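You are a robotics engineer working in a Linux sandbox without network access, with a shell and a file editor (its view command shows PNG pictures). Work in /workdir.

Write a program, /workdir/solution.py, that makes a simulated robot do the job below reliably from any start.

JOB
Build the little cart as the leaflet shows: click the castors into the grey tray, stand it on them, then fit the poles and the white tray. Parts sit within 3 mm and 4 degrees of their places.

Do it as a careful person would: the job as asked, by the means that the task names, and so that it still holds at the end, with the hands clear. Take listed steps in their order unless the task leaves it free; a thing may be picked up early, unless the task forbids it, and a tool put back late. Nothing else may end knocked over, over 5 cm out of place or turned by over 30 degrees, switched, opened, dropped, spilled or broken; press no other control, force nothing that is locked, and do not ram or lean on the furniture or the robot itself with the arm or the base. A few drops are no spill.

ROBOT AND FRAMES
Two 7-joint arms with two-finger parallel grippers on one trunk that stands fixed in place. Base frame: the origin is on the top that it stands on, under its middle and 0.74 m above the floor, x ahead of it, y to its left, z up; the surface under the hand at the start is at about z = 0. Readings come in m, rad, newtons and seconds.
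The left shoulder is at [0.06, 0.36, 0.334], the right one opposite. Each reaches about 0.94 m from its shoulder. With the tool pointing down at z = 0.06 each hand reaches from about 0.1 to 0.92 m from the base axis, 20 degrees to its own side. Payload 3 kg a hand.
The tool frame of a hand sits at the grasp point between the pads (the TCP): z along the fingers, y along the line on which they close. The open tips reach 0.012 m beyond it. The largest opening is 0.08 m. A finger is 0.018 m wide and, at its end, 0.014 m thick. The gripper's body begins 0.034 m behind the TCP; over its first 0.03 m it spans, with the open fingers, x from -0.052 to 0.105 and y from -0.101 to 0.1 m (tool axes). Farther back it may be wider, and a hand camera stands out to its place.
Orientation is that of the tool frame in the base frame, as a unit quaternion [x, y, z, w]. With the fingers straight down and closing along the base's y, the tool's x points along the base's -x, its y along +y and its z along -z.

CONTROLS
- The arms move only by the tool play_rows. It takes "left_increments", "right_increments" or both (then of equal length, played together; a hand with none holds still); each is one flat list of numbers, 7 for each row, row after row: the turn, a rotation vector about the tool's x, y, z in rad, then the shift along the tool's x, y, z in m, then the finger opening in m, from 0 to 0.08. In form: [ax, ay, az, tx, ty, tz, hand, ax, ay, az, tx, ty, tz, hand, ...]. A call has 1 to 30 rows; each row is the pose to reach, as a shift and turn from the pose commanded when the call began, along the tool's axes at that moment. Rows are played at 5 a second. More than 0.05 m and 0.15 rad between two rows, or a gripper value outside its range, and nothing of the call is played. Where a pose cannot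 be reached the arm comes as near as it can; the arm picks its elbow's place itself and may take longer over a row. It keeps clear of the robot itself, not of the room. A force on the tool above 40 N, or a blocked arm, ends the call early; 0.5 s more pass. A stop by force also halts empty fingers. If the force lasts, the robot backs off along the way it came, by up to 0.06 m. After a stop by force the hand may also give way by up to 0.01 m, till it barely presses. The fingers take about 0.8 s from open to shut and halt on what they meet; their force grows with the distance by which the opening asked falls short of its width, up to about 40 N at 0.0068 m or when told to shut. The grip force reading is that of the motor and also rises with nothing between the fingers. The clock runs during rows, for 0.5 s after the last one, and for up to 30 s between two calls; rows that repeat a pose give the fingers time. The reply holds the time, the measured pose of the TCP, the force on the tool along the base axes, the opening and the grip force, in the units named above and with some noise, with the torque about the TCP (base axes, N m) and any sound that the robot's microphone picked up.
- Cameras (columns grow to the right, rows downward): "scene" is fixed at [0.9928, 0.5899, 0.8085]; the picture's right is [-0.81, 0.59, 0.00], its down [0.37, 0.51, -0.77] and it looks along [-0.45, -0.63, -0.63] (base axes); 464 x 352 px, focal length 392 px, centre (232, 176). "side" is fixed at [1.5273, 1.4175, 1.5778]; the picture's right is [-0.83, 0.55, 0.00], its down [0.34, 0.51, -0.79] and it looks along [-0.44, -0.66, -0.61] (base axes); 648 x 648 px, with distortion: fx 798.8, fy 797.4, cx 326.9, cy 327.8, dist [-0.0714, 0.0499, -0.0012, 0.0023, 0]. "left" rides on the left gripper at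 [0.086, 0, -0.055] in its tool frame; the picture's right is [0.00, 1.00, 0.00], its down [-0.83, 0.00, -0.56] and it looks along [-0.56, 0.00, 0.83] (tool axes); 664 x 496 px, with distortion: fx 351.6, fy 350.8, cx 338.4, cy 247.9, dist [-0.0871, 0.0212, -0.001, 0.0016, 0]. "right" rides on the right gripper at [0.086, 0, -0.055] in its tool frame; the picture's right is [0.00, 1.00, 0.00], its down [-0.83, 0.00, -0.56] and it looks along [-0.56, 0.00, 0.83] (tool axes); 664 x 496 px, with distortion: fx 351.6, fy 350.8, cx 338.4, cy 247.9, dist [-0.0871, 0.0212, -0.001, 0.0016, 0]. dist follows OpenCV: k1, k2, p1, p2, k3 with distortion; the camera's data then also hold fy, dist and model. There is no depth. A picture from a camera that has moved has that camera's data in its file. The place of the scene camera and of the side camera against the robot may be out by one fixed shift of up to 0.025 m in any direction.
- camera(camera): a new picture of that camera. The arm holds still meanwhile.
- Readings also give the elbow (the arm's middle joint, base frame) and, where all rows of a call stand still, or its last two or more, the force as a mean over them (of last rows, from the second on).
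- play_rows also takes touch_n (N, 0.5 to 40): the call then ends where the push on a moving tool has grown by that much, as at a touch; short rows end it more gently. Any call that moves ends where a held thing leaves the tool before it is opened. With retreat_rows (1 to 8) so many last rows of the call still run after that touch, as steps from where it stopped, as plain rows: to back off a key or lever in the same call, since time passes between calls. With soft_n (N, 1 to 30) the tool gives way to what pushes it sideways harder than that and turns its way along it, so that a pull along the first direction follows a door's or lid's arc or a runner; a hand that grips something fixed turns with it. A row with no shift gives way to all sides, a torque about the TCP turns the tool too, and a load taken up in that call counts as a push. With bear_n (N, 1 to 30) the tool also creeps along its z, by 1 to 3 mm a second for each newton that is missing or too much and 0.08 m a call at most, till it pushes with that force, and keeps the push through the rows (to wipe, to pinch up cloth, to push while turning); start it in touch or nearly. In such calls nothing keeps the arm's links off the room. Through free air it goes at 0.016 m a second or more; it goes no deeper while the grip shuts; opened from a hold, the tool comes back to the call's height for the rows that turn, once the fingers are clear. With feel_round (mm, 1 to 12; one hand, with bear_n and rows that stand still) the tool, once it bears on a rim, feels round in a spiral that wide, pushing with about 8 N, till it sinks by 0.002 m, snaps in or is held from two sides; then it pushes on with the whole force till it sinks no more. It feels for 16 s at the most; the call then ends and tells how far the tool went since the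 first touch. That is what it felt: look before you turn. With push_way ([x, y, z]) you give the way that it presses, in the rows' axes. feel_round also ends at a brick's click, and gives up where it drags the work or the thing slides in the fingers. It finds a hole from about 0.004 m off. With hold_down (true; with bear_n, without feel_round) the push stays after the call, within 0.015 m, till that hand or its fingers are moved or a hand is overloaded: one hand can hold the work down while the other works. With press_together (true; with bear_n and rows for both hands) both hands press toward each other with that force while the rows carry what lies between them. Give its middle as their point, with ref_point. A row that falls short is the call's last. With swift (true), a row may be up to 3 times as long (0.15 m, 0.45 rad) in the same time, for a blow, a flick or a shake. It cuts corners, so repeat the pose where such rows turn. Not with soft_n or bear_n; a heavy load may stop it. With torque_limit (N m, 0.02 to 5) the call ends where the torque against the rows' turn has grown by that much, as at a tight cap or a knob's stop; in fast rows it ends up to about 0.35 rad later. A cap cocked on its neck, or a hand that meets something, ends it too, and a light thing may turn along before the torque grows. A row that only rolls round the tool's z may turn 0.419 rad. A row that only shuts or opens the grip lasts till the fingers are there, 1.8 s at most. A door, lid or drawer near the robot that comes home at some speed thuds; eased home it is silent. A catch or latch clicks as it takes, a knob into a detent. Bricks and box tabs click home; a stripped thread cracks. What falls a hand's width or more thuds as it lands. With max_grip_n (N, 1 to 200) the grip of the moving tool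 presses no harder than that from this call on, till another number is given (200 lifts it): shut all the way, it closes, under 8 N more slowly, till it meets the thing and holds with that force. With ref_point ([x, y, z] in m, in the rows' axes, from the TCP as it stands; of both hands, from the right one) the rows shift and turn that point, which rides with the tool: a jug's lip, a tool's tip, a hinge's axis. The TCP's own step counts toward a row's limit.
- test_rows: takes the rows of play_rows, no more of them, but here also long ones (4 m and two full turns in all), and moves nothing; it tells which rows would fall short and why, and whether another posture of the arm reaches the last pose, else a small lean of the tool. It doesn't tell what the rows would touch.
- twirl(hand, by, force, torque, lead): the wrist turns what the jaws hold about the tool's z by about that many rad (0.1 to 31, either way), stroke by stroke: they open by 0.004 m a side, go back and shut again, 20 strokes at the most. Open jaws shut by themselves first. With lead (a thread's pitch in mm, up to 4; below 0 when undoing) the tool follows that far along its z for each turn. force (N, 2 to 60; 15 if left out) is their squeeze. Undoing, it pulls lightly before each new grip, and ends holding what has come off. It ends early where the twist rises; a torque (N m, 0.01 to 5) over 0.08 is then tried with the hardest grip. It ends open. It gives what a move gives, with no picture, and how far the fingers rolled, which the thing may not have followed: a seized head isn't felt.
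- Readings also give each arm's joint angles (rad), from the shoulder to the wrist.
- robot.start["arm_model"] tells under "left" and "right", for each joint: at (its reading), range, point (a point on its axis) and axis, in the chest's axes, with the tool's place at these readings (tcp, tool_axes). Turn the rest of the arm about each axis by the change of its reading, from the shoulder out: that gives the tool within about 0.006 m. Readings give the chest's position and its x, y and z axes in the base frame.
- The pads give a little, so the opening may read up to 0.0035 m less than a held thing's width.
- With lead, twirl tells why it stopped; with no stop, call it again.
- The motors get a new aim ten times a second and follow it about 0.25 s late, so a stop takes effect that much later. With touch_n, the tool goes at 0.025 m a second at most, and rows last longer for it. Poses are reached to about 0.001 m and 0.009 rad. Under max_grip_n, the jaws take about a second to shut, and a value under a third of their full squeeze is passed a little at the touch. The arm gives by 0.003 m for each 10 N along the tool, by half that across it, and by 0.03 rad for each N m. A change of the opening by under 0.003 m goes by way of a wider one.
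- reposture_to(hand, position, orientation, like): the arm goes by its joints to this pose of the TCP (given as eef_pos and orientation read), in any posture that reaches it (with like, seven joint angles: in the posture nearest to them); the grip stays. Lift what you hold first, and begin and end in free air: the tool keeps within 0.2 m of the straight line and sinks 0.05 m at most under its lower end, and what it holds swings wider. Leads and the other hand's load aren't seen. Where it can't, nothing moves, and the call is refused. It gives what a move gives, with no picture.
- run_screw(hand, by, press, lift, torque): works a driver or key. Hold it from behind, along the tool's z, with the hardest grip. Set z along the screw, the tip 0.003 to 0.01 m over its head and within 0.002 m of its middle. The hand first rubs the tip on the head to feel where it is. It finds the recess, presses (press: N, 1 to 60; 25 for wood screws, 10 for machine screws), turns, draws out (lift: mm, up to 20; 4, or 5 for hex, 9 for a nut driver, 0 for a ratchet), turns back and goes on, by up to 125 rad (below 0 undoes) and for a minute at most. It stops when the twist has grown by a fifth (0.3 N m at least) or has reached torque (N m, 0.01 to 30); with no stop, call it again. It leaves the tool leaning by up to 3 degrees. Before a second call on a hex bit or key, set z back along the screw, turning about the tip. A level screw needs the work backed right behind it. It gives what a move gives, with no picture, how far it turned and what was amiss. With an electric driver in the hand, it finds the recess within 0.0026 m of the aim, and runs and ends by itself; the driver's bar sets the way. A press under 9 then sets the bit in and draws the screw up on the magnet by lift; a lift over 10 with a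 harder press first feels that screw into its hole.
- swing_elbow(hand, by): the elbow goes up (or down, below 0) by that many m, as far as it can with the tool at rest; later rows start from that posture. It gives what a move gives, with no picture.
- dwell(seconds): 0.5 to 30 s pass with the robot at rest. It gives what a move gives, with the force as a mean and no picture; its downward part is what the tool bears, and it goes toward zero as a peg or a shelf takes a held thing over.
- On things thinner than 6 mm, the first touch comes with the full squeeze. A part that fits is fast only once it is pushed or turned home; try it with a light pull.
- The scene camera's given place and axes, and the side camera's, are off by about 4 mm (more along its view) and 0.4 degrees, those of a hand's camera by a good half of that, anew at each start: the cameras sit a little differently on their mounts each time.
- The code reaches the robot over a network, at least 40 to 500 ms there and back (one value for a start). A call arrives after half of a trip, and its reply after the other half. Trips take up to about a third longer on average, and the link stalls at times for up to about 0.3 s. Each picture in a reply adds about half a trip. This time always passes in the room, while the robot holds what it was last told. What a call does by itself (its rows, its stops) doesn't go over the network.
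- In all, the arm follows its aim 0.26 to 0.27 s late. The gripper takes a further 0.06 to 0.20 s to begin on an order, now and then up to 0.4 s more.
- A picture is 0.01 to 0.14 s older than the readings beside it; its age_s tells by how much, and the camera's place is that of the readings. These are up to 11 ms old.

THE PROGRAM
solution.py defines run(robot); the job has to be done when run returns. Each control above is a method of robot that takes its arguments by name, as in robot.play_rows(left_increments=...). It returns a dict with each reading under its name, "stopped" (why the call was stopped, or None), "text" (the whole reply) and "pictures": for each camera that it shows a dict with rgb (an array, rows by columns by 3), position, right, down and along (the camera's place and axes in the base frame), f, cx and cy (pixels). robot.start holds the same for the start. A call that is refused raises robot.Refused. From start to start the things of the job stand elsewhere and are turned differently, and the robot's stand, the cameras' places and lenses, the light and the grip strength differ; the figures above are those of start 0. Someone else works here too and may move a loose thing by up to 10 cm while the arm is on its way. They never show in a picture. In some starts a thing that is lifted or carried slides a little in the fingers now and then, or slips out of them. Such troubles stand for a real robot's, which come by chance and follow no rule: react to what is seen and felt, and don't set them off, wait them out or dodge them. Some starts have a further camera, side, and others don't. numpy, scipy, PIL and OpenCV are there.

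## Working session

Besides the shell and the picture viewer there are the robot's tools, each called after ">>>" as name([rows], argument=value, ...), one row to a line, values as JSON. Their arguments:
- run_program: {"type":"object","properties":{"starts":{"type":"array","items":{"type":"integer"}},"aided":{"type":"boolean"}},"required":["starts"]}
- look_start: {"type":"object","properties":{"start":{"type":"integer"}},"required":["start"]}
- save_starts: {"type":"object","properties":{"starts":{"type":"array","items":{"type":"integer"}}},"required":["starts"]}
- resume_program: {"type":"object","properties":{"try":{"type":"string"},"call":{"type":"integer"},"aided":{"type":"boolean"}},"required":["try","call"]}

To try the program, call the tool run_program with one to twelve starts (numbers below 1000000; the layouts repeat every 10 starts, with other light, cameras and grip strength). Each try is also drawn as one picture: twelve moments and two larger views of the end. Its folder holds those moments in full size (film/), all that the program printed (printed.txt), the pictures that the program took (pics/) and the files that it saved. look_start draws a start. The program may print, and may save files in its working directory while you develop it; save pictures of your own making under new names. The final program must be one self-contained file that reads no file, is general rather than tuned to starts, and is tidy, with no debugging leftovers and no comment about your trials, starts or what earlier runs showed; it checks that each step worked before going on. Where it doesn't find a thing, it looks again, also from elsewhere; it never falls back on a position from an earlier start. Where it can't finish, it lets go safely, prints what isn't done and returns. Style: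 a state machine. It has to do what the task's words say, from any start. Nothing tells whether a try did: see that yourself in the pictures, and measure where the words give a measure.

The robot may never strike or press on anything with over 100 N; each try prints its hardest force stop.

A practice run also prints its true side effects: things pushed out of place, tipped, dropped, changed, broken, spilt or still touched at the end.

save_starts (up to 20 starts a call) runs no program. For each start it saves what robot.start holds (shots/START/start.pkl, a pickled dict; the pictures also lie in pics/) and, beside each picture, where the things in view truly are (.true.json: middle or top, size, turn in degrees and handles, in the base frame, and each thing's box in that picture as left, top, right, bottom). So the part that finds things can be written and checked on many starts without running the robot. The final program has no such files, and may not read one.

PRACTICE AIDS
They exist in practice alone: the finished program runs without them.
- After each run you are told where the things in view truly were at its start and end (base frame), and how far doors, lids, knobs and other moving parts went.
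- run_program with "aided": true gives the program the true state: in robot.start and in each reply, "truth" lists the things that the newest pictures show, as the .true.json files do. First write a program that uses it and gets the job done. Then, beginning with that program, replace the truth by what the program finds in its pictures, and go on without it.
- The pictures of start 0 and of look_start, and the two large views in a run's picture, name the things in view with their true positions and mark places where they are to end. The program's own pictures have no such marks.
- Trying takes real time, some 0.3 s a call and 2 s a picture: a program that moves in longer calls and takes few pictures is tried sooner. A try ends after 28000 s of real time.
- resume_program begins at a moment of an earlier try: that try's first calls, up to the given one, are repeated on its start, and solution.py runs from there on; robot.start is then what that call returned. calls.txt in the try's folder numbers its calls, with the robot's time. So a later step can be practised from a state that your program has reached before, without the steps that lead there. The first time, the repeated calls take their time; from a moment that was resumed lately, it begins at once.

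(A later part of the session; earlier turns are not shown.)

```bash
cd /workdir && cat src/c_pictures.py src/d_search.py
```

```text
# ---------------------------------------------------------------------------- pictures

# Tints are log(red / green) and log(blue / green), counted from white.
WOOD = np.array([0.21, -0.30])
RED = np.array([0.60, -0.10])


class Lens:
    """What is learnt about one hand camera: how it sits on its mount, and its colours."""

    def __init__(self):
        self.correction = np.eye(4)
        self.white = None
        self.table = None

    def learn_colours(self, pictures):
        """Take white from the open fingers, and the table's tint from the commonest one below."""
        shanks = [(0.0105, 0.0565 * side, -0.02) for side in (-1, 1)]
        self.white = np.median([p.read(p.colours, p.project(apply(p.tool, shanks))) for p in pictures], (0, 1))
        spots = np.array(list(itertools.product(np.arange(0.3, 0.7, 0.01), np.arange(-0.6, 0.5, 0.01), [0.0])))
        tints = np.vstack([p.read(p.tint, p.project(spots[p.shows(spots)])) for p in pictures])
        tints = tints[(np.linalg.norm(tints, axis=1) > 0.12) & (tints @ WOOD < 0.5 * WOOD @ WOOD)]
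        if len(tints) < 100:
            raise Trouble("the table top does not show")
        self.table = np.median(tints, 0)


class Picture:
    """One picture of a hand camera, with the solids of the robot and of the hand's load that block its view."""

    def __init__(self, data, lens, tool_pose, robot=(), load=()):
        self.lens, self.tool, self.robot, self.load = lens, tool_pose, robot, load
        self.rgb = data["rgb"].astype(np.float32)
        left, _, right = np.linalg.svd(np.column_stack([data["right"], data["down"], data["along"]]))
        self.given = pose(data["position"], left @ right)
        self.focal = np.array([data["f"], data.get("fy", data["f"])], float)
        self.centre = np.array([data["cx"], data["cy"]], float) - 0.5
        self.dist = np.array(data.get("dist", np.zeros(5)), float)
        self.size = np.array(self.rgb.shape[1::-1])
        self.smooth = cv2.GaussianBlur(self.rgb, (0, 0), 0.7)
        logs = np.log(self.smooth + 6)
        self.colours = np.dstack([logs[..., ::2] - logs[..., 1:2], logs.mean(-1)])

    @property
    def tint(self):
        return self.colours[..., :2] - self.lens.white[:2]

    def share_of(self, tint):
        """How far each pixel is on the way from white to this tint, from 0 to 1."""
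        return np.clip(self.tint @ (tint / (tint @ tint)), 0, 1).astype(np.float32)

    @property
    def frame(self):
        return self.given @ self.lens.correction

    @property
    def eye(self):
        return self.frame[:3, 3]

    def pixels(self, local):
        """Where points given in the camera's own frame show."""
        depth = np.maximum(local[..., 2], 1e-3)
        x, y = np.clip(local[..., 0] / depth, -2, 2), np.clip(local[..., 1] / depth, -2, 2)
        k1, k2, p1, p2, k3 = self.dist
        r2 = x * x + y * y
        radial = 1 + r2 * (k1 + r2 * (k2 + r2 * k3))
        bent = np.stack([x * radial + 2 * p1 * x * y + p2 * (r2 + 2 * x * x),
                         y * radial + p1 * (r2 + 2 * y * y) + 2 * p2 * x * y], -1)
        return np.where((local[..., 2] > 0.01)[..., None], bent * self.focal + self.centre, -1e3)

    def project(self, points):
        return self.pixels(apply(inverse(self.frame), points))

    def inside(self, pixels, margin=3):
        return ((pixels > margin) & (pixels < self.size - 1 - margin)).all(-1)

    def shows(self, points, screens=()):
        """Which points are in the picture and behind neither the robot, its load nor the given solids."""
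        shown = self.inside(self.project(points))
        for solids, grown in ((self.robot, 2 * MM), (self.load, MM), (screens, -0.5 * MM)):
            shown[shown] = ~hidden(solids, self.eye, points[shown], grown)
        return shown

    def of_the_load(self):
        """The same picture, for a look at what the hand holds."""
        twin = copy.copy(self)
        twin.load = ()
        return twin

    @staticmethod
    def read(image, pixels):
        flat = pixels.reshape(-1, 2).astype(np.float32)
        count = len(flat)
        flat = np.vstack([flat, np.zeros((256 - count % 256, 2), np.float32)]).reshape(-1, 256, 2)
        values = cv2.remap(image, flat, None, cv2.INTER_LINEAR, borderMode=cv2.BORDER_REPLICATE)
        return values.reshape(-1, *image.shape[2:])[:count].reshape(pixels.shape[:-1] + image.shape[2:])

    def step_across(self, pixels, normals, shades, reach):
        """Look along the normals for the step in colour that best matches each edge point.

        Returns how far out it lies, in pixels, and how strong it is.
        """
        far = np.ceil(2.5 * reach.max(initial=1.0)) + 1.5
        offsets = np.arange(-far, far + 0.1, 0.5)
        spots = pixels[:, None] + offsets[:, None] * normals[:, None]
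        along = normals[:, None, ::-1] * (1, -1)
        colours = sum(self.read(self.smooth, spots + k * along) for k in (-1, 0, 1)) / 3
        change = colours[:, 2:] - colours[:, :-2]
        level = colours.mean((1, 2))[:, None] + 25
        bright = change.mean(-1)
        tint = np.linalg.norm(change - bright[..., None], axis=-1)
        wanted = np.where(shades[:, None] * bright >= 0, np.abs(bright), 0)
        strength = np.hypot(wanted, 1.5 * tint) / level
        before, middle, after = strength[:, :-2], strength[:, 1:-1], strength[:, 2:]
        places = offsets[2:-2]
        merit = np.where((middle >= before) & (middle > after), np.sqrt(middle), 0)
        best = (merit * np.exp(-0.5 * (places / reach[:, None]) ** 2)).argmax(1)
        rows = np.arange(len(pixels))
        before, middle, after = before[rows, best], middle[rows, best], after[rows, best]
        fine = np.clip(0.25 * (before - after) / np.minimum(before - 2 * middle + after, -1e-6), -0.25, 0.25)
        return places[best] + fine, middle * (merit[rows, best] > 0)


class Sighting:
    """The edges of a model matched to one picture."""

    def __init__(self, picture, model, to_camera, within=0.0, screens=()):
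        self.picture = picture
        edges = model.seen_from(inverse(to_camera)[:3, 3])
        edges = edges[picture.shows(apply(picture.frame @ to_camera, edges[:, :3]), screens)]
        self.points = edges[:, :3]
        pixels = self.project(to_camera)
        tangents, outward = (picture.pixels(apply(to_camera, self.points + 0.1 * MM * edges[:, k:k + 3])) - pixels
                             for k in (3, 6))
        normals = unit(tangents)[:, ::-1] * (1, -1)
        self.normals = normals * np.where((normals * outward).sum(1) < 0, -1, 1)[:, None]
        self.reach = np.clip(within * picture.focal[0] / apply(to_camera, self.points)[:, 2], 1.0, 20.0)
        self.offsets, self.strengths = picture.step_across(pixels, self.normals, edges[:, 9], self.reach)
        self.targets = (pixels * self.normals).sum(1) + self.offsets
        self.weights = np.clip(self.strengths / 0.05, 0, 1)

    def project(self, to_camera):
        return self.picture.pixels(apply(to_camera, self.points))

    def misses(self, to_camera):
        return (self.project(to_camera) * self.normals).sum(1) - self.targets

    def agreeing(self):
        return (np.abs(self.offsets) < 1.0) * np.clip(self.strengths / 0.03, 0, 1)


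def adjust(views, to_camera, sigmas, spread, screens=()):
    """Find the values that lay the models' edges on those of the pictures.

    views lists (picture, model); to_camera(values, k) is the model's pose in the camera of
    view k; sigmas is the scatter expected of each value, and spread how far an edge may lie
    from its place at first.  Returns the values and the sightings at them.
    """
    sigmas = np.array(sigmas, float)
    values = np.zeros(len(sigmas))
    nudges = np.eye(len(sigmas)) * 1e-5

    def sight(within):
        return [Sighting(picture, model, to_camera(values, k), within, screens)
                for k, (picture, model) in enumerate(views)]

    for within in [spread, *np.geomspace(spread, 0.0004, 2 + int(np.log(spread / 0.0004) / 0.5)), 0.0]:
        sightings = sight(within)

        def misses(at):
            return np.concatenate([s.misses(to_camera(at, k)) for k, s in enumerate(sightings)])

        miss = misses(values)
        slopes = np.column_stack([(misses(values + nudge) - miss) / 1e-5 for nudge in nudges])
        trust = np.concatenate([s.weights for s in sightings]) * 0.25
        reach = np.concatenate([s.reach for s in sightings])
        step = np.zeros(len(sigmas))
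        for _ in range(5):
            weights = trust / (1 + ((miss + slopes @ step) / (0.5 * reach)) ** 2) ** 2
            weighted = slopes.T * weights
            step = -np.linalg.solve(weighted @ slopes + np.diag(sigmas ** -2), weighted @ miss + values / sigmas ** 2)
        values = values + step
    return values, sight(0.0)


def support(sightings):
    """The share of the edge points in view that lie on an edge of the picture."""
    agreeing = np.concatenate([s.agreeing() for s in sightings])
    return float(agreeing.sum() / max(len(agreeing), 40))


# How far a thing may lie from where it is expected: along three axes, then about them (rad).
FLAT = (0.02, 0.02, 0.001, 0.002, 0.002, 0.1)
IN_A_HOLE = (0.002, 0.002, 0.001, 0.05, 0.05, 0.1)
NEAR = (0.003, 0.003, 0.003, 0.05, 0.05, 0.05)
IN_HAND = (0.004, 0.001, 0.004, 0.04, 0.08, 0.05)
TILTED = (0.005, 0.005, 0.01, 0.08, 0.08, 0.05)
FREE = (0.02, 0.02, 0.02, 0.2, 0.2, 0.2)


def fit(model, guess, pictures, sigmas=FREE, spread=0.005, screens=(), pivot=None):
    """The pose near the guess at which the model matches the pictures, and its support.

    The sigmas count in the frame of the pivot, which is the guess itself unless given.
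    """
    pivot = guess if pivot is None else pivot
    starts, local = [inverse(picture.frame) @ pivot for picture in pictures], inverse(pivot) @ guess
    values, sightings = adjust([(picture, model) for picture in pictures], lambda v, k: starts[k] @ twist(v) @ local,
                               sigmas, spread, screens)
    return pivot @ twist(values) @ local, support(sightings)


def calibrate(lens, pictures, model, guess):
    """Correct the camera's seat on its mount from views of one tray from several sides."""
    starts = [inverse(picture.given) @ guess for picture in pictures]
    before = inverse(lens.correction)
    values, sightings = adjust([(picture, model) for picture in pictures],
                               lambda v, k: twist(v[:6]) @ before @ starts[k] @ twist(v[6:]),
                               (0.003,) * 3 + (0.005,) * 3 + FLAT, 0.006)
    lens.correction = inverse(twist(values[:6]) @ before)
    return guess @ twist(values[6:]), support(sightings)


# --------------------------------------------------------------------------- searching

CELL = 0.004
CELLS = np.dstack(np.meshgrid(np.arange(0.1, 0.9, CELL), np.arange(-0.85, 0.75, CELL), indexing="ij"))


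def from_above(pictures, height, measure, screens=()):
    """For each picture, the measure at the cells of a level plane; masked where they are hidden."""
    points = np.dstack([CELLS, np.full(CELLS.shape[:2], height)])
    return np.ma.array([p.read(measure(p), p.project(points)) for p in pictures],
                       mask=[~p.shows(points, screens) for p in pictures])


def tablelike(picture):
    return picture.share_of(picture.lens.table)


def woodlike(picture):
    return picture.share_of(WOOD)


def plasticlike(picture):
    return 1 - np.maximum(tablelike(picture), woodlike(picture))


def covered(pictures, points):
    """Whether neither wood nor table shows at these points in any picture."""
    return all(p.read(plasticlike(p), p.project(points)).mean() > 0.25 for p in pictures if p.shows(points).all())


def rectangles(image, half, count):
    """The poses of the best few rectangles that are bright within and dark all round."""
    reach = int((np.hypot(*half) + 0.03) / CELL)
    spots = np.dstack(np.mgrid[-reach:reach + 1, -reach:reach + 1]) * CELL
    yaws, scores = np.arange(0, 180, 4), []
    for yaw in yaws:
        beyond = (np.abs(spots @ turn(Z, yaw)[:2, :2]) - half).max(-1)
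        within, around = (beyond < 0) * (1 + 2.0 * (beyond > -0.02)), (beyond > 0) & (beyond < 0.02)
        scores.append(cv2.filter2D(image, -1, within / within.sum() - around / around.sum()))
    best, found = np.max(scores, 0), []
    for _ in range(count):
        cell = np.unravel_index(best.argmax(), best.shape)
        found.append(pose([*CELLS[cell], 0], turn(Z, yaws[np.argmax(scores, 0)[cell]])))
        best[np.linalg.norm(CELLS - CELLS[cell], axis=-1) < 0.12] = -1
    return found


def search(model, pictures, measure, height, half, stances):
    """Find a thing with a rectangular outline at this height that stands in one of the stances."""
    image = from_above(pictures, height, measure).mean(0).filled(0.3).astype(np.float32)
    fits = [fit(model, spot @ stance, pictures, FLAT, 0.01) for spot in rectangles(image, half, 3) for stance in stances]
    return max(fits, key=lambda found: found[1])


def paints_in(picture, around, screens):
    """How much better than its surroundings each pixel near a point matches each of a castor's paints."""
    red = np.clip((picture.tint[..., 0] - 0.3) / 0.15, 0, 1)
    plastic = np.clip(2 * plasticlike(picture) - 0.5, 0, 1) * (1 - red)
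    level = picture.colours[..., 2]
    patch = around + np.array(list(itertools.product(np.arange(-0.06, 0.06, 0.002), repeat=2))) @ picture.frame.T[:2, :3]
    pixels, open_to_view = picture.project(patch), picture.shows(patch, screens)
    own = pixels[open_to_view & (np.linalg.norm(patch - around, axis=1) < 0.028)]
    levels = picture.read(level, own)[picture.read(plastic, own) > 0.5]
    light = np.clip((level - np.percentile(levels if len(levels) else level, 90) + 0.75) / 0.35, 0, 1)
    paints = 2 * np.dstack([plastic * (1 - light), plastic * light - 3 * red, plastic, red]).astype(np.float32) - 1
    beside = pixels[open_to_view & (np.linalg.norm(patch - around, axis=1) > 0.04)]
    paints -= (picture.read(paints, beside) + 1).clip(0).sum(0) / max(2 * len(beside), 1)
    for pixel in pixels[~open_to_view].astype(int):
        cv2.circle(paints, tuple(pixel), 4, (0, 0, 0, 0), -1)
    return paints


def castor_likeness(rotations, centres, views):
    """How well castors at these poses match the colours of the pictures; 1 at best."""
    points, normals, kinds = CASTOR_PAINT[:, :3], CASTOR_PAINT[:, 3:6], CASTOR_PAINT[:, 6].astype(int)
    total = 0
    for picture, paints in views:
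        eyes = np.einsum("fij,fi->fj", rotations, picture.eye - centres)[:, None]
        facing = np.maximum(unit(eyes)[:, 0] @ normals.T, 0)
        facing[:, kinds >= 2] *= ~HOOD.hides(eyes, points[kinds >= 2])
        facing[:, kinds == 1] *= ~TAB.hides(eyes, points[kinds == 1], 1.5 * MM)
        pixels = picture.project(points @ rotations.transpose(0, 2, 1) + centres[:, None])
        total += (picture.read(paints, pixels)[:, np.arange(len(kinds)), kinds] * facing).sum(1) / facing.sum(1)
    return total / len(views)


def locate_castor(near, pictures, screens=()):
    """The pose of a castor that lies anyhow near a point, and how sure that is.

    Poses from all round climb toward a better match of colours; the best are fitted to the edges.
    """
    views = [(picture, paints_in(picture, near, screens)) for picture in pictures]
    random = np.random.default_rng(0)
    rotations = Rotation.from_quat(random.normal(size=(1500, 4))).as_matrix()
    centres = near + random.normal(size=(1500, 3)) * (0.006, 0.006, 0.002)
    scores = castor_likeness(rotations, centres, views)
    for survivors, size in zip(np.geomspace(700, 6, 50).astype(int), np.geomspace(1, 0.25, 50)):
        count = max(survivors, 120)
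        kept = np.resize(np.argsort(-scores)[:survivors], count)
        rotations, centres, scores = rotations[kept], centres[kept], scores[kept]
        turned = rotations @ Rotation.from_rotvec(random.normal(size=(count, 3)) * 0.2 * size).as_matrix()
        turned[random.random(count) < 0.1] *= (-1, -1, 1)
        moved = centres + random.normal(size=(count, 3)) * 0.004 * size
        tried = castor_likeness(turned, moved, views)
        better = tried > scores
        rotations[better], centres[better], scores[better] = turned[better], moved[better], tried[better]
    fits = [fit(CASTOR, pose(centres[k], rotations[k]), pictures, FREE, 0.002, screens) for k in np.argsort(-scores)[:4]]
    return max(fits, key=lambda f: f[1] + castor_likeness(f[0][None, :3, :3], f[0][None, :3, 3], views)[0])


def table_top(pictures):
    """The cells that belong to the table, what stands on it included."""
    green = (from_above(pictures, 0.0, tablelike).mean(0).filled(0) > 0.6).astype(np.uint8)
    green = cv2.morphologyEx(green, cv2.MORPH_OPEN, np.ones((4, 4)))
    count, labels, sizes, _ = cv2.connectedComponentsWithStats(green)
    large = np.isin(labels, [k for k in range(1, count) if sizes[k, cv2.CC_STAT_AREA] * CELL ** 2 > 0.01])
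    if not large.any():
        raise Trouble("the table top does not show")
    return cv2.fillConvexPoly(np.zeros_like(green), cv2.convexHull(cv2.findNonZero(large.astype(np.uint8))), 1)


def unexplained(pictures, table, solids):
    """The patches of the table that are covered by something other than these solids, as lists of places."""
    points, layers = np.dstack([CELLS, np.full(CELLS.shape[:2], WHEEL_RADIUS)]), []
    table = cv2.erode(table, np.ones((5, 5))).astype(np.float32)
    grown = [Solid(solid.frame, solid.half + 0.004, solid.is_rod) for solid in solids]
    for p in pictures:
        behind = p.eye + (points - p.eye) * p.eye[2] / (p.eye[2] - WHEEL_RADIUS)
        shown = p.read(table, (behind[..., 1::-1] - CELLS[0, 0, ::-1]) / CELL) > 0.9
        shown[shown] = p.shows(behind[shown], grown)
        layers.append(np.ma.array(1 - p.read(tablelike(p), p.project(points)), mask=~shown))
    covered = (np.ma.array(layers).mean(0).filled(0) > 0.55).astype(np.uint8)
    count, labels = cv2.connectedComponents(cv2.morphologyEx(covered, cv2.MORPH_OPEN, np.ones((3, 3))))
    return [CELLS[labels == k] for k in range(1, count) if (labels == k).sum() * CELL ** 2 > 0.0002]
```

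```bash
cd /workdir && cat src/e_arms.py src/f_scene.py
```

```text
# -------------------------------------------------------------------------------- arms

class Chain:
    """The joints of one arm, to foresee what it reaches and where its links will be."""

    # Balls that cover the right forearm: from the wrist's middle, along the forearm and along the wrist's axis.
    FOREARM = np.array([(-0.37, 0), (-0.31, 0), (-0.25, 0), (-0.19, 0.03), (-0.13, 0.06), (-0.065, 0.075),
                        (0, 0.08), (0, 0.035), (0, -0.005)])
    RADIUS = 0.065

    def __init__(self, model, chest, tool_pose):
        self.at = np.array(model["at"])
        self.low, self.high = np.array(model["range"]).T + [[0.06], [-0.06]]
        self.points = apply(chest, model["point"])
        self.axes = unit(np.array(model["axis"]) @ chest[:3, :3].T)
        self.tool = tool_pose
        self.mirror = np.sign(self.axes[4] @ (self.points[4] - self.points[3]))

    def forward(self, joints):
        frame, points, directions = np.eye(4), [], []
        for point, axis, change in zip(self.points, self.axes, joints - self.at):
            points.append(frame[:3, :3] @ point + frame[:3, 3])
            directions.append(frame[:3, :3] @ axis)
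            rotation = cv2.Rodrigues(axis * change)[0]
            frame = frame @ pose(point - rotation @ point, rotation)
        return frame @ self.tool, np.array(points), np.array(directions)

    def follow(self, poses, joints):
        """The joint angles at the end of a path and the forearm's places along it, or None."""
        places = []
        for target in poses:
            for _ in range(12):
                frame, points, directions = self.forward(joints)
                miss = np.r_[target[:3, 3] - frame[:3, 3], 0.3 * rotation_vector(target[:3, :3] @ frame[:3, :3].T)]
                if miss @ miss < 0.002 ** 2:
                    break
                freedom = np.clip(np.minimum(joints - self.low, self.high - joints) / 0.3, 0.15, 1)
                slopes = np.vstack([np.cross(directions, frame[:3, 3] - points).T, 0.3 * directions.T]) * freedom
                step = freedom * (slopes.T @ np.linalg.solve(slopes @ slopes.T + 2e-4 * np.eye(6), miss))
                joints = np.clip(joints + step / max(1.0, np.abs(step).max() / 0.3), self.low, self.high)
            else:
                return None
            places.append(points[4] + self.mirror * self.FOREARM @ directions[4:6])
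        return joints, np.array(places)

    def swings(self, joints):
        """Postures with the tool at rest and the elbow ever farther to either side, and the forearm's places up to each."""
        def toward(side, joints, places):
            for step in range(12):
                _, points, directions = self.forward(joints)
                free = np.linalg.svd(np.vstack([np.cross(directions, frame[:3, 3] - points).T, directions.T]))[2][-1]
                sideways = unit(np.cross(points[4] - points[1], points[3] - points[1]))
                speed = free[:3] @ np.cross(directions[:3], points[3] - points[:3]) @ sideways
                followed = self.follow([frame], joints + side * free * np.clip(0.015 / speed, -0.3, 0.3))
                if followed is None:
                    return
                joints, places = followed[0], places + [followed[1]]
                if step % 3 == 2:
                    yield joints, np.array(places)

        frame = self.forward(joints)[0]
        return filter(None, itertools.chain(*itertools.zip_longest(toward(1, joints, []), toward(-1, joints, []))))

    def links(self, joints):
        _, points, directions = self.forward(joints)
        spine = np.vstack([points[1:4], points[4] + self.mirror * self.FOREARM[[0, 2, 4, 6]] @ directions[4:6]]) / MM
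        wrist = (points[4] + np.outer((-0.055, 0.13), self.mirror * directions[5])) / MM
        return [rod(a, b, self.RADIUS / MM) for a, b in (*zip(spine, spine[1:]), wrist)]


HAND_SKIN = skin_of(HAND_SOLIDS, 0.012)


def hand_points(opening, load=()):
    """Points on the hand, its fingers and its load, in the tool's frame."""
    return np.vstack([HAND_SKIN, skin_of(finger_solids(opening), 0.006)] + [solid.skin(0.014)[0] for solid in load])


def camera_pose(position, yaw, pitch):
    """The tool pose that puts the hand's camera at this position."""
    frame = tool(position, yaw, pitch)
    return shifted(frame, -frame[:3, :3] @ CAMERA_AT)


# A route is a path, and the joint angles at the end.  It may go on with a swing of the elbow
# to another posture and a descent.
Route = namedtuple("Route", "path joints posture descent", defaults=(None, None))


class Router:
    """Finds ways among the solids for an arm and for some points that ride on its tool."""

    MARGIN = 0.025
    DESCENT_STEP = 0.011

    def __init__(self, arm, points, solids):
        self.chain, self.points = arm.chain, points
        self.solids = solids + arm.other.solids + arm.other.placed(arm.other.load)

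    def room(self, poses):
        return clearance(self.solids, np.array([apply(frame, self.points) for frame in poses]), 0.03)

    def forearm_clear(self, places):
        return clearance(self.solids, places, 0.1) > Chain.RADIUS + 0.01

    def follow(self, path, joints, watched):
        """The joint angles after a path, if the forearm is clear at the watched poses; else None."""
        followed = self.chain.follow(path, joints)
        return followed[0] if followed and self.forearm_clear(followed[1][watched:]) else None

    def clear(self, path, end):
        """Whether a path to or from a tight place comes no nearer to anything than that end of it must."""
        return self.room(path) > min(0.008, self.room([end])) - 0.002

    def direct(self, start, joints, target, then):
        """The lowest way up, across and down to the target, after which the further poses are reached."""
        spin = wrapped(yaw_of(target) - yaw_of(start))
        for extra_turn in (0.0, -360.0 * np.sign(spin)):
            if self.follow(glide(start, target, 0.1, 30, extra_turn) + then, joints, -1 - len(then)) is None:
                continue
            for height in np.arange(max(start[2, 3], target[2, 3]), 0.56, 0.025):
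                lifted, above = (shifted(end, (height - end[2, 3]) * Z) for end in (start, target))
                rise, across = glide(start, lifted, 0.02, 7), glide(lifted, above, 0.03, 6, extra_turn)
                descent = glide(above, target, self.DESCENT_STEP, 7)
                if self.room(across) < self.MARGIN:
                    continue
                if not (self.clear(rise, start) and self.clear(descent, target)):
                    return None
                if self.follow(rise + across[::3] + descent[::-3][::-1], joints, -1) is None:
                    break
                reached = self.follow(rise + across + descent + then, joints, len(rise))
                if reached is not None:
                    return Route(rise + across + descent, reached)
        return None

    def route(self, start, joints, target, then=(), least_room=0.001):
        """A direct way, or else one that comes down from above with the elbow swung aside; or None."""
        if self.room([target]) < least_room:
            return None
        direct = self.direct(start, joints, target, list(then))
        if direct or target[2, 3] > 0.25:
            return direct
        above = shifted(target, max(0.1, 0.25 - target[2, 3]) * Z)
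        descent = glide(above, target, self.DESCENT_STEP, 7)
        first = self.clear(descent, target) and self.direct(start, joints, above, [])
        for posture, places in self.chain.swings(first.joints) if first else ():
            reached = self.follow(descent + list(then), posture, 0) if self.forearm_clear(places) else None
            if reached is not None:
                return Route(first.path, reached, posture, descent)
        return None


class Rig:
    """The robot and its newest readings."""

    def __init__(self, robot):
        self.robot, self.reading = robot, robot.start
        self.left, self.right = Arm(self, "left"), Arm(self, "right")

    def call(self, control, **arguments):
        try:
            self.reading = getattr(self.robot, control)(**arguments)
        except self.robot.Refused as refusal:
            raise Trouble(f"{control} was refused: {refusal}") from refusal
        return self.reading


class Arm:
    """One arm with its gripper and its camera.  Its load is a list of solids in the tool's frame."""

    FELL_SHORT = "it fell short"

    def __init__(self, rig, side):
        self.rig, self.side = rig, side
        self.sign = 1 if side == "left" else -1
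        self.lens = Lens()
        self.opening = 0.08
        self.bias = np.zeros(3)
        self.load = []
        self.heard_click = False
        self.aim = self.tool
        start = rig.robot.start
        chest = pose(start["chest position"], np.array(start["chest axes"]).T)
        self.chain = Chain(start["arm_model"][side], chest, self.tool)

    def read(self, name):
        return np.array(self.rig.reading[f"{self.side}_{name}"], float)

    @property
    def other(self):
        return self.rig.right if self is self.rig.left else self.rig.left

    @property
    def tool(self):
        return pose(self.read("eef_pos") + self.bias, Rotation.from_quat(self.read("orientation")).as_matrix())

    @property
    def width(self):
        return float(self.read("grip_width"))

    @property
    def joints(self):
        return self.read("joint angles")

    @property
    def solids(self):
        return self.placed(HAND_SOLIDS + finger_solids(self.width)) + self.chain.links(self.joints)

    def placed(self, solids):
        return [solid.moved(self.tool) for solid in solids]

    def look(self):
        """Take a picture.  The camera's place also tells the small bias of the tool's reading."""
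        data = self.rig.robot.camera(camera=self.side)["pictures"][self.side]
        change = np.array(data["position"]) - apply(self.tool, CAMERA_AT)
        self.bias, self.aim = self.bias + change, shifted(self.aim, change)
        return Picture(data, self.lens, self.tool, self.placed(finger_solids(self.width)) + self.other.solids,
                       self.placed(self.load) + self.other.placed(self.other.load))

    def play(self, poses, **options):
        """Go through the poses; returns why the arm stopped early, or None.

        Rows count from the commanded pose, which is not reported.  The aim keeps track of it
        and is drawn a little toward the measured pose after each call.
        """
        while poses:
            start, rows = self.aim, []
            for target in poses[:30]:
                change = inverse(start) @ target
                rows.append([*rotation_vector(change[:3, :3]), *change[:3, 3], self.opening])
                if np.linalg.norm(rows[-1][:3]) > 2.8:
                    break
            reply = self.rig.call("play_rows", **{f"{self.side}_increments": np.ravel(rows).tolist()}, **options)
            self.heard_click |= "snap" in reply["text"] or "click" in reply["text"]
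            end, poses = poses[len(rows) - 1], poses[len(rows):]
            miss = inverse(end) @ self.tool
            miss = np.r_[miss[:3, 3], rotation_vector(miss[:3, :3])]
            if "on the row's line" in (reply["stopped"] or "") and gap_between(start, end)[1] < 1:
                way = unit(end[:3, 3] - start[:3, 3])
                self.aim = shifted(end, way * (way @ (self.tool[:3, 3] - end[:3, 3])))
                return reply["stopped"]
            if reply["stopped"] or "bear_n" in options:
                self.aim = self.tool
                return reply["stopped"]
            if np.linalg.norm(miss[:3]) > 0.012 or np.linalg.norm(miss[3:]) > 0.06:
                self.aim = end
                return self.FELL_SHORT
            self.aim = end @ twist(0.3 * miss)
        return None

    def run(self, poses, **options):
        stopped = self.play(poses, **options)
        if stopped:
            raise Trouble(f"the {self.side} arm stopped: {stopped}")

    def move(self, target, step=0.03, **options):
        self.run(glide(self.aim, target, step, 6), **options)

    def shift(self, way, step=0.03, **options):
        self.move(shifted(self.aim, way), step, **options)

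    def feel(self, target, force, step=0.005):
        """Move toward the target until something is touched; tells whether something was."""
        stopped = self.play(glide(self.aim, target, step, 2), touch_n=force)
        if stopped and "force" not in stopped:
            raise Trouble(f"the {self.side} arm stopped: {stopped}")
        return bool(stopped)

    def grip(self, opening, **options):
        self.opening = opening
        self.play([self.aim] * 3, **options)
        return self.width

    def try_travel(self, target, solids, then=(), least_room=0.001):
        """Go to the target if there is a clear way; tells whether there was."""
        route = Router(self, hand_points(max(self.opening, self.width), self.load), solids).route(
            self.aim, self.joints, target, then, least_room)
        if route is None:
            return False
        self.run(route.path)
        if route.descent:
            self.rig.call("reposture_to", hand=self.side, position=(self.aim[:3, 3] - self.bias).tolist(),
                          orientation=Rotation.from_matrix(self.aim[:3, :3]).as_quat().tolist(), like=route.posture.tolist())
            self.aim = self.tool
            self.run(route.descent)
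        return True

    def travel(self, target, solids, then=()):
        if not self.try_travel(target, solids, then):
            raise Trouble(f"the {self.side} arm has no clear way")

    def raise_elbow(self):
        self.rig.call("swing_elbow", hand=self.side, by=0.3)


# ------------------------------------------------------------------------------- scene

SURE = 0.5
HALF_TURN = pose(rotation=turn(Z, 180))
BELLY_UP = pose(rotation=turn(X, 180))
CART_HEIGHT = 0.089
TOP_ABOVE_CART = POLE_LENGTH - SOCKET_DEPTH - WHITE_SOCKET_DEPTH + WHITE_HEIGHT
TRAY_HALF = (0.140, 0.095)
TABLE = box((-1000, 2000), (-2000, 2000), (-1000, 0))
UNKNOWN = box((0, 800), (-800, 600), (-1000, 200))
STRAY = Model([rod((0, 0, -21), (0, 0, 32), 36)], [ring((0, 0, 0), Z, 20)])
ANY_POLE = Model([rod((0, 0, -90), (0, 0, 90), 24)], [ring((0, 0, 0), Z, 8)])


class Thing:
    """A thing of the job.  It may ride on a carrier: another thing, or an arm."""

    def __init__(self, kind, model, frame=np.eye(4), carrier=None):
        self.kind, self.model = kind, model
        self.put(frame, carrier)

    def put(self, frame, carrier):
        self.carrier = carrier
        self.local = inverse(self.base) @ frame

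    @property
    def base(self):
        if self.carrier is None:
            return np.eye(4)
        return self.carrier.tool if isinstance(self.carrier, Arm) else self.carrier.frame

    @property
    def frame(self):
        return self.base @ self.local

    @property
    def centre(self):
        return self.frame[:3, 3]

    @property
    def solids(self):
        return self.model.at(self.frame)

    @property
    def holder(self):
        """The arm that bears it, or None."""
        return self.carrier.holder if isinstance(self.carrier, Thing) else self.carrier


def wall_at(y):
    return box((-1000, 2000), (-2000, y / MM - 5), (0, 2000))


def leaflet_wedge(patch):
    """The leaflet as a slab that leans back from the front edge of its patch on the table."""
    corners = cv2.approxPolyDP(cv2.convexHull(patch.astype(np.float32)), 0.006, True)[:, 0]
    sides = [(a, b) for a, b in zip(corners, np.roll(corners, 1, 0))]
    a, b = max(sides, key=lambda side: abs(side[0][1] - side[1][1]) + 3 * (side[0][0] + side[1][0]))
    yaw = np.clip(wrapped(heading(b - a) - 90, 180), -30, 30)
    local = patch @ turn(Z, yaw)[:2, :2]
    low, high = local.min(0), local.max(0)
    foot = pose(rotation=turn(Z, yaw)) @ pose([high[0], (low[1] + high[1]) / 2, 0], turn(Y, -24))
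    return Solid(foot @ pose([-0.1, 0, 0.15]), [0.1, max((high[1] - low[1]) / 2, 0.21) + 0.01, 0.15])


class Scene:
    """What is known of the table and of the things on it."""

    def __init__(self):
        self.grey = Thing("grey tray", GREY_BELLY_UP, pose(rotation=turn(Z, 90)) @ BELLY_UP)
        self.white = Thing("white tray", WHITE_UPRIGHT)
        self.board = Thing("board", BOARD)
        self.things, self.unknown = [], [UNKNOWN]
        self.table = np.zeros(CELLS.shape[:2], np.uint8)
        self.wall = wall_at(-0.68)
        self.leaflet = leaflet_wedge(np.array([[0.33, -0.33], [0.33, 0.27], [0.3, 0.0]]))

    def on(self, carrier, kind=None):
        return [thing for thing in self.things if thing.carrier is carrier and kind in (None, thing.kind)]

    def count(self, kind):
        return sum(thing.kind == kind for thing in self.things)

    def whole(self, thing):
        """The solids of a thing and of all that rides on it."""
        return thing.solids + [solid for rider in self.on(thing) for solid in self.whole(rider)]

    def riding(self, thing):
        """The solids that are carried along with a thing in a hand."""
        return [solid for rider in self.on(thing) if rider.holder for solid in rider.solids]

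    def screens(self, *left_out):
        return [solid for thing in self.things if not thing.holder and thing not in left_out for solid in thing.solids]

    def obstacles(self, *left_out):
        return [TABLE, self.wall, self.leaflet] + self.unknown + self.screens(*left_out)

    @property
    def upright(self):
        return self.grey.model is GREY_UPRIGHT

    def confirm(self, thing, pictures, sigmas=FLAT, spreads=(0.004, 0.012), pivot=None):
        """Fit a thing near its known pose and keep the result, if the pictures bear it out."""
        screens = self.screens(thing) + self.riding(thing)
        best, share = thing.frame, 0.0
        for spread in spreads:
            frame, share_now = fit(thing.model, thing.frame, pictures, sigmas, spread, screens, pivot)
            if share_now > share:
                best, share = frame, share_now
            if share > 0.7:
                break
        if share > SURE:
            thing.put(best, thing.carrier)
        return share > SURE

    def confirm_standing(self, part, pictures):
        """The same for a part that stands in a hole, where it may lean.  One good picture will do."""
        foot = part.frame @ pose(-0.075 * (part.kind == "pole") * np.sign(part.frame[2, 2]) * Z)
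        choices = [pictures] + [[picture] for picture in pictures] * (len(pictures) > 1)
        return any(self.confirm(part, chosen, IN_A_HOLE, (0.003, 0.008), foot) for chosen in choices)

    def in_view(self, thing, pictures):
        points = apply(thing.frame, thing.model.edges[:, :3])
        return np.any([picture.shows(points) for picture in pictures], axis=0).mean() > 0.6

    def stays(self, thing, pictures):
        """Whether nothing speaks against a tray or the board being where it was."""
        return thing in self.things and bool(
            thing.holder or not self.in_view(thing, pictures) or self.confirm(thing, pictures))

    def update(self, pictures):
        """Take stock from pictures of the table.  What is in a hand, in the cart or out of view is kept."""
        self.things = [thing for thing in self.things if thing in (self.board, self.grey, self.white)
                       or thing.holder or thing.carrier is self.grey or not self.in_view(thing, pictures)]
        self.table |= table_top(pictures)
        self.wall = wall_at(CELLS[self.table > 0][:, 1].min())
        self.find_board(pictures)
        self.find_trays(pictures)
        self.find_the_rest(pictures)
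        self.unknown = []

    def enter(self, thing, frame, pictures):
        """Enter a tray or the board at this pose, if the pictures bear it out."""
        if thing is not self.board and frame[:3, 0] @ thing.frame[:3, 0] < 0:
            frame = frame @ HALF_TURN
        self.things = [other for other in self.things if other is not thing]
        thing.put(frame, None)
        if not self.confirm(thing, pictures):
            raise Trouble(f"the {thing.kind} is not found")
        self.things.append(thing)

    def find_board(self, pictures):
        """Find the board, and the parts that stand in its holes."""
        board = self.board
        if not self.stays(board, pictures):
            self.enter(board, search(BOARD, pictures, woodlike, 0.009, (0.155, 0.095), (pose(), HALF_TURN))[0], pictures)
        parts = [Thing("pole", POLE, board.frame @ seat, board) for seat in self.free_seats(board, BOARD_POLE_SEATS)]
        parts += [Thing("castor", CASTOR, board.frame @ seat, board) for seat in self.free_seats(board, BOARD_CASTOR_SEATS)]
        parts = [part for part in parts if self.in_view(part, pictures)
                 and covered(pictures, np.array([[*part.centre[:2], z] for z in np.linspace(0.048, 0.064, 5)]))]
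        self.things += parts
        for part in parts:
            if not self.confirm_standing(part, pictures):
                self.things.remove(part)
                if part.kind == "pole":
                    self.things.append(Thing("unknown", ANY_POLE, part.frame, board))

    def find_trays(self, pictures):
        def best(*choices):
            found = [(search(model, pictures, plasticlike, stance[2, 3] + rim, TRAY_HALF, [stance]), model)
                     for model, stance, rim in choices]
            (frame, _), model = max(found, key=lambda result: result[0][1])
            return frame, model

        grey, white = self.grey, self.white
        if not self.stays(white, pictures):
            heights = [WHITE_HEIGHT] + [CART_HEIGHT + TOP_ABOVE_CART] * (len(self.on(grey, "pole")) == 4)
            self.enter(white, best(*[(WHITE_UPRIGHT, pose(height * Z), 0) for height in heights])[0], pictures)
            if white.centre[2] > CART_HEIGHT:
                grey.put(shifted(white.frame, -TOP_ABOVE_CART * Z), None)
                white.put(white.frame, grey)
        if white.carrier is not grey and not self.stays(grey, pictures):
            stances = [(GREY_BELLY_UP, BELLY_UP, -GREY_BELLY)]
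            if len(self.on(grey, "castor")) == 4:
                stances.append((GREY_UPRIGHT, pose(CART_HEIGHT * Z), GREY_RIM))
            frame, grey.model = best(*stances)
            self.enter(grey, frame, pictures)

    def find_the_rest(self, pictures):
        """Enter the leaflet, and whatever lies loose on the table."""
        whole_table = not any(picture.load for picture in pictures) and not self.upright
        for patch in unexplained(pictures, self.table, self.screens()):
            middle, spans = patch.mean(0), np.ptp(patch, axis=0)
            if spans[1] > 0.25 or len(patch) * CELL ** 2 > 0.008:
                self.leaflet = leaflet_wedge(patch) if whole_table else self.leaflet
            else:
                self.things.append(Thing("stray", STRAY, pose([*middle, WHEEL_RADIUS])))

    def free_seats(self, carrier, frames):
        taken = [thing.local[:3, 3] for thing in self.on(carrier)]
        return [frame for frame in frames if all(np.linalg.norm(frame[:3, 3] - other) > 0.03 for other in taken)]

    def clear_spots(self, radius, near, left_out, step):
        """Places on the table with this much room round them, the nearest to a point first."""
        inland = cv2.distanceTransform(np.pad(self.table, 1), cv2.DIST_L2, 3)[1:-1, 1:-1] * CELL
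        spots = CELLS[::step, ::step][inland[::step, ::step] > max(radius, 0.06)]
        points = np.column_stack([spots, np.full(len(spots), 0.005)])
        room = np.min([solid.distance(points) for solid in self.obstacles(*left_out) if solid is not TABLE], axis=0)
        return sorted(spots[room > radius], key=lambda spot: np.linalg.norm(spot - near[:2]))
```

```bash
cd /workdir && cat src/g_planning.py
```

```text
# ---------------------------------------------------------------------------- planning

# A grasp is the tool's pose in the frame of a part.  A seat is a pose of the part on a
# carrier (None for the table or the air), how deep it goes in, and the force that tells it is home.
Grasp = namedtuple("Grasp", "frame opening width cost")
Seat = namedtuple("Seat", "carrier local depth force cost", defaults=(0.0, 3.0, 0.0))
Plan = namedtuple("Plan", "grasp seat")

HOVER = 0.025
LIFT = 0.045


def seat_frame(seat):
    return seat.local if seat.carrier is None else seat.carrier.frame @ seat.local


def spun(frame, step):
    """The pose turned about the vertical through its origin, all the way round."""
    return [pose(frame[:3, 3], turn(Z, yaw) @ frame[:3, :3]) for yaw in range(0, 360, step)]


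def castor_grasps():
    """By the faces of the wheel from all round; where room is short, askew or by the tread."""
    grasps = []
    for angle, side in itertools.product(range(-170, 181, 10), (0, 180)):
        by_faces = pose(rotation=turn(Y, angle) @ turn(Z, side))
        grasps += [Grasp(by_faces @ pose(0.005 * Z), 0.056, WHEEL_WIDTH, 0.0),
                   Grasp(by_faces @ pose(-0.002 * Z), 0.056, WHEEL_WIDTH, 0.3),
                   Grasp(by_faces @ pose(-0.006 * Z), 0.044, WHEEL_WIDTH, 1.0)]
        if 60 <= angle <= 120:
            grasps += [Grasp(by_faces @ pose(-0.003 * Z, turn(Z, skew)), 0.064, 0.045, 3.0) for skew in (-20, 20)]
        if abs(angle) <= 90:
            by_tread = pose(rotation=turn(X, angle) @ turn(Z, side + 90)) @ pose(-0.005 * Z)
            grasps.append(Grasp(by_tread, 0.068, 0.0445, 2.0))
    return grasps


def pole_grasps():
    """Near one end: from beyond the end, or aslant as for a pole that lies."""
    grasps = []
    for end, spin in itertools.product((0, 180), range(0, 360, 30)):
        near_end = pose(rotation=turn(Y, end) @ turn(Z, spin)) @ pose((POLE_LENGTH / 2 - 0.021) * Z)
        grasps.append(Grasp(near_end @ pose(rotation=DOWN), 0.036, 2 * POLE_RADIUS, 0.0))
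        for angle, side in itertools.product((60, 75, 90), (0, 180)):
            aslant = near_end @ pose(rotation=turn(Y, angle) @ DOWN @ turn(Z, side)) @ pose(-0.0075 * Z)
            grasps.append(Grasp(aslant, 0.03, 2 * POLE_RADIUS, 1.0))
    return grasps


def rib_grasps():
    """A tray that lies belly up, by one of its ribs."""
    return [Grasp(pose([along, side * RIB_Y, -GREY_HEIGHT - 0.0015], turn(Z, yaw)), 0.03, 0.004, 30 * abs(along))
            for along, side, yaw in itertools.product((0, -0.008, 0.008), (-1, 1), (0, 180))]


def wall_grasps(rim):
    """A tray by the middle of a long wall, from its open side."""
    return [Grasp(pose([0, side * WALL_Y, rim - 0.006], turn(Z, yaw) @ DOWN), 0.036, 0.0035, 0.0)
            for side, yaw in itertools.product((-1, 1), (0, 180))]


class Planner:
    """Chooses a grasp and a seat for a part so that the hand has room at both and gets there.

    The seats come in tiers.  The first holds those where the part is to end; from a seat of a
    later tier it has to be taken anew, for a seat of an earlier one.
    """

    MOST_ROUTES = 40

    def __init__(self, scene, arm, part, grasps, tiers, most_tilt):
        self.arm, self.tiers, self.most_tilt = arm, tiers, most_tilt
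        self.own = [solid.moved(inverse(part.frame)) for solid in scene.whole(part)]
        self.around = scene.obstacles(part, *scene.on(part))
        self.hands = {}
        self.grasps = [g for g in grasps if clearance(self.own, apply(g.frame, self.hand(g)), 0.01) > 0.0005]
        self.tables = []

    def hand(self, grasp):
        if grasp.opening not in self.hands:
            self.hands[grasp.opening] = hand_points(grasp.opening)
        return self.hands[grasp.opening]

    def strain(self, grasp, frame):
        """A cost that grows as the open hand leans or gets less room, with the part at this pose."""
        frame = frame @ grasp.frame
        if -frame[2, 2] < np.cos(np.radians(self.most_tilt)):
            return np.inf
        room = clearance(self.around, apply(frame, self.hand(grasp)), 0.014)
        return np.inf if room < 0.0015 else ((0.014 - room) / 0.009) ** 2 + (tilt(frame) / 45) ** 2

    def table(self, tier):
        """For the seats of a tier: the strains by seat and grasp, and the cost of going on from each seat."""
        while len(self.tables) <= tier:
            seats = self.tiers[len(self.tables)]
            strains = np.array([[self.strain(grasp, frame) for grasp in self.grasps] for frame in map(seat_frame, seats)])
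            strains = strains.reshape(len(seats), len(self.grasps))
            onward = np.array([seat.cost for seat in seats], float)
            if self.tables:
                ends = np.vstack([earlier + cost[:, None] for earlier, cost in self.tables]).min(0, initial=np.inf)
                onward += 2 + (strains + ends + [grasp.cost for grasp in self.grasps]).min(1, initial=np.inf)
            self.tables.append((strains, onward))
        return self.tables[tier]

    def approach(self, start, grasp):
        """The tool's pose and the joint angles once the part is lifted, or None if the arm does not get to it."""
        arm = self.arm
        if start is None:
            return arm.aim, arm.joints
        above = shifted(start @ grasp.frame, LIFT * Z)
        route = Router(arm, self.hand(grasp), self.around).route(arm.aim, arm.joints, above, [start @ grasp.frame, above])
        return route and (above, route.joints)

    def carries(self, lifted, joints, grasp, seat):
        there = seat_frame(seat) @ grasp.frame
        load = hand_points(grasp.width, [solid.moved(inverse(grasp.frame)) for solid in self.own])
        return Router(self.arm, load, self.around).route(lifted, joints, shifted(there, (seat.depth + HOVER) * Z), [there])

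    def options(self, tier, start, held):
        """The pairs of grasp and seat in a tier that leave the hand room, the cheapest first."""
        seats = self.tiers[tier]
        first = [0.0] if held else [grasp.cost + self.strain(grasp, start) for grasp in self.grasps]
        if not seats or np.isinf(first).all():
            return []
        if held:
            grasps, picks = [held], self.arm.aim[None]
            onward = self.table(tier)[1] if tier else np.array([seat.cost for seat in seats])
            costs = np.array([[self.strain(held, seat_frame(seat))] for seat in seats])
        else:
            grasps, picks = self.grasps, start @ np.array([grasp.frame for grasp in self.grasps])
            strains, onward = self.table(tier)
            costs = strains + first
        puts = np.array([seat_frame(seat) for seat in seats])[:, None] @ np.array([grasp.frame for grasp in grasps])
        turns = np.abs(wrapped(yaw_of(picks) - yaw_of(self.arm.aim))) + np.abs(wrapped(yaw_of(puts) - yaw_of(picks)))
        costs = costs + onward[:, None] + turns / 900
        order = np.argsort(costs, axis=None)[:np.isfinite(costs).sum()]
        return [Plan(grasps[g], seats[s]) for s, g in zip(*np.unravel_index(order, costs.shape))]

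    def choose(self, start=None, held=None, tiers=None):
        """The best plan for the part, which lies at a start pose or is held by a grasp; or None."""
        approaches = {}
        for tier in range(len(self.tiers) if tiers is None else tiers):
            refused, dead_ends = set(), set()
            for grasp, seat in self.options(tier, start, held):
                way = grasp.frame[:3, :3].round(2).tobytes()
                if way not in approaches:
                    approaches[way] = self.approach(start, grasp)
                if not approaches[way] or (way, id(seat)) in refused or id(seat) in dead_ends:
                    continue
                if not self.carries(*approaches[way], grasp, seat):
                    refused.add((way, id(seat)))
                elif tier and not self.choose(seat_frame(seat), tiers=tier):
                    dead_ends.add(id(seat))
                else:
                    return Plan(grasp, seat)
                if len(refused) + 4 * len(dead_ends) > self.MOST_ROUTES:
                    break
        return None
```

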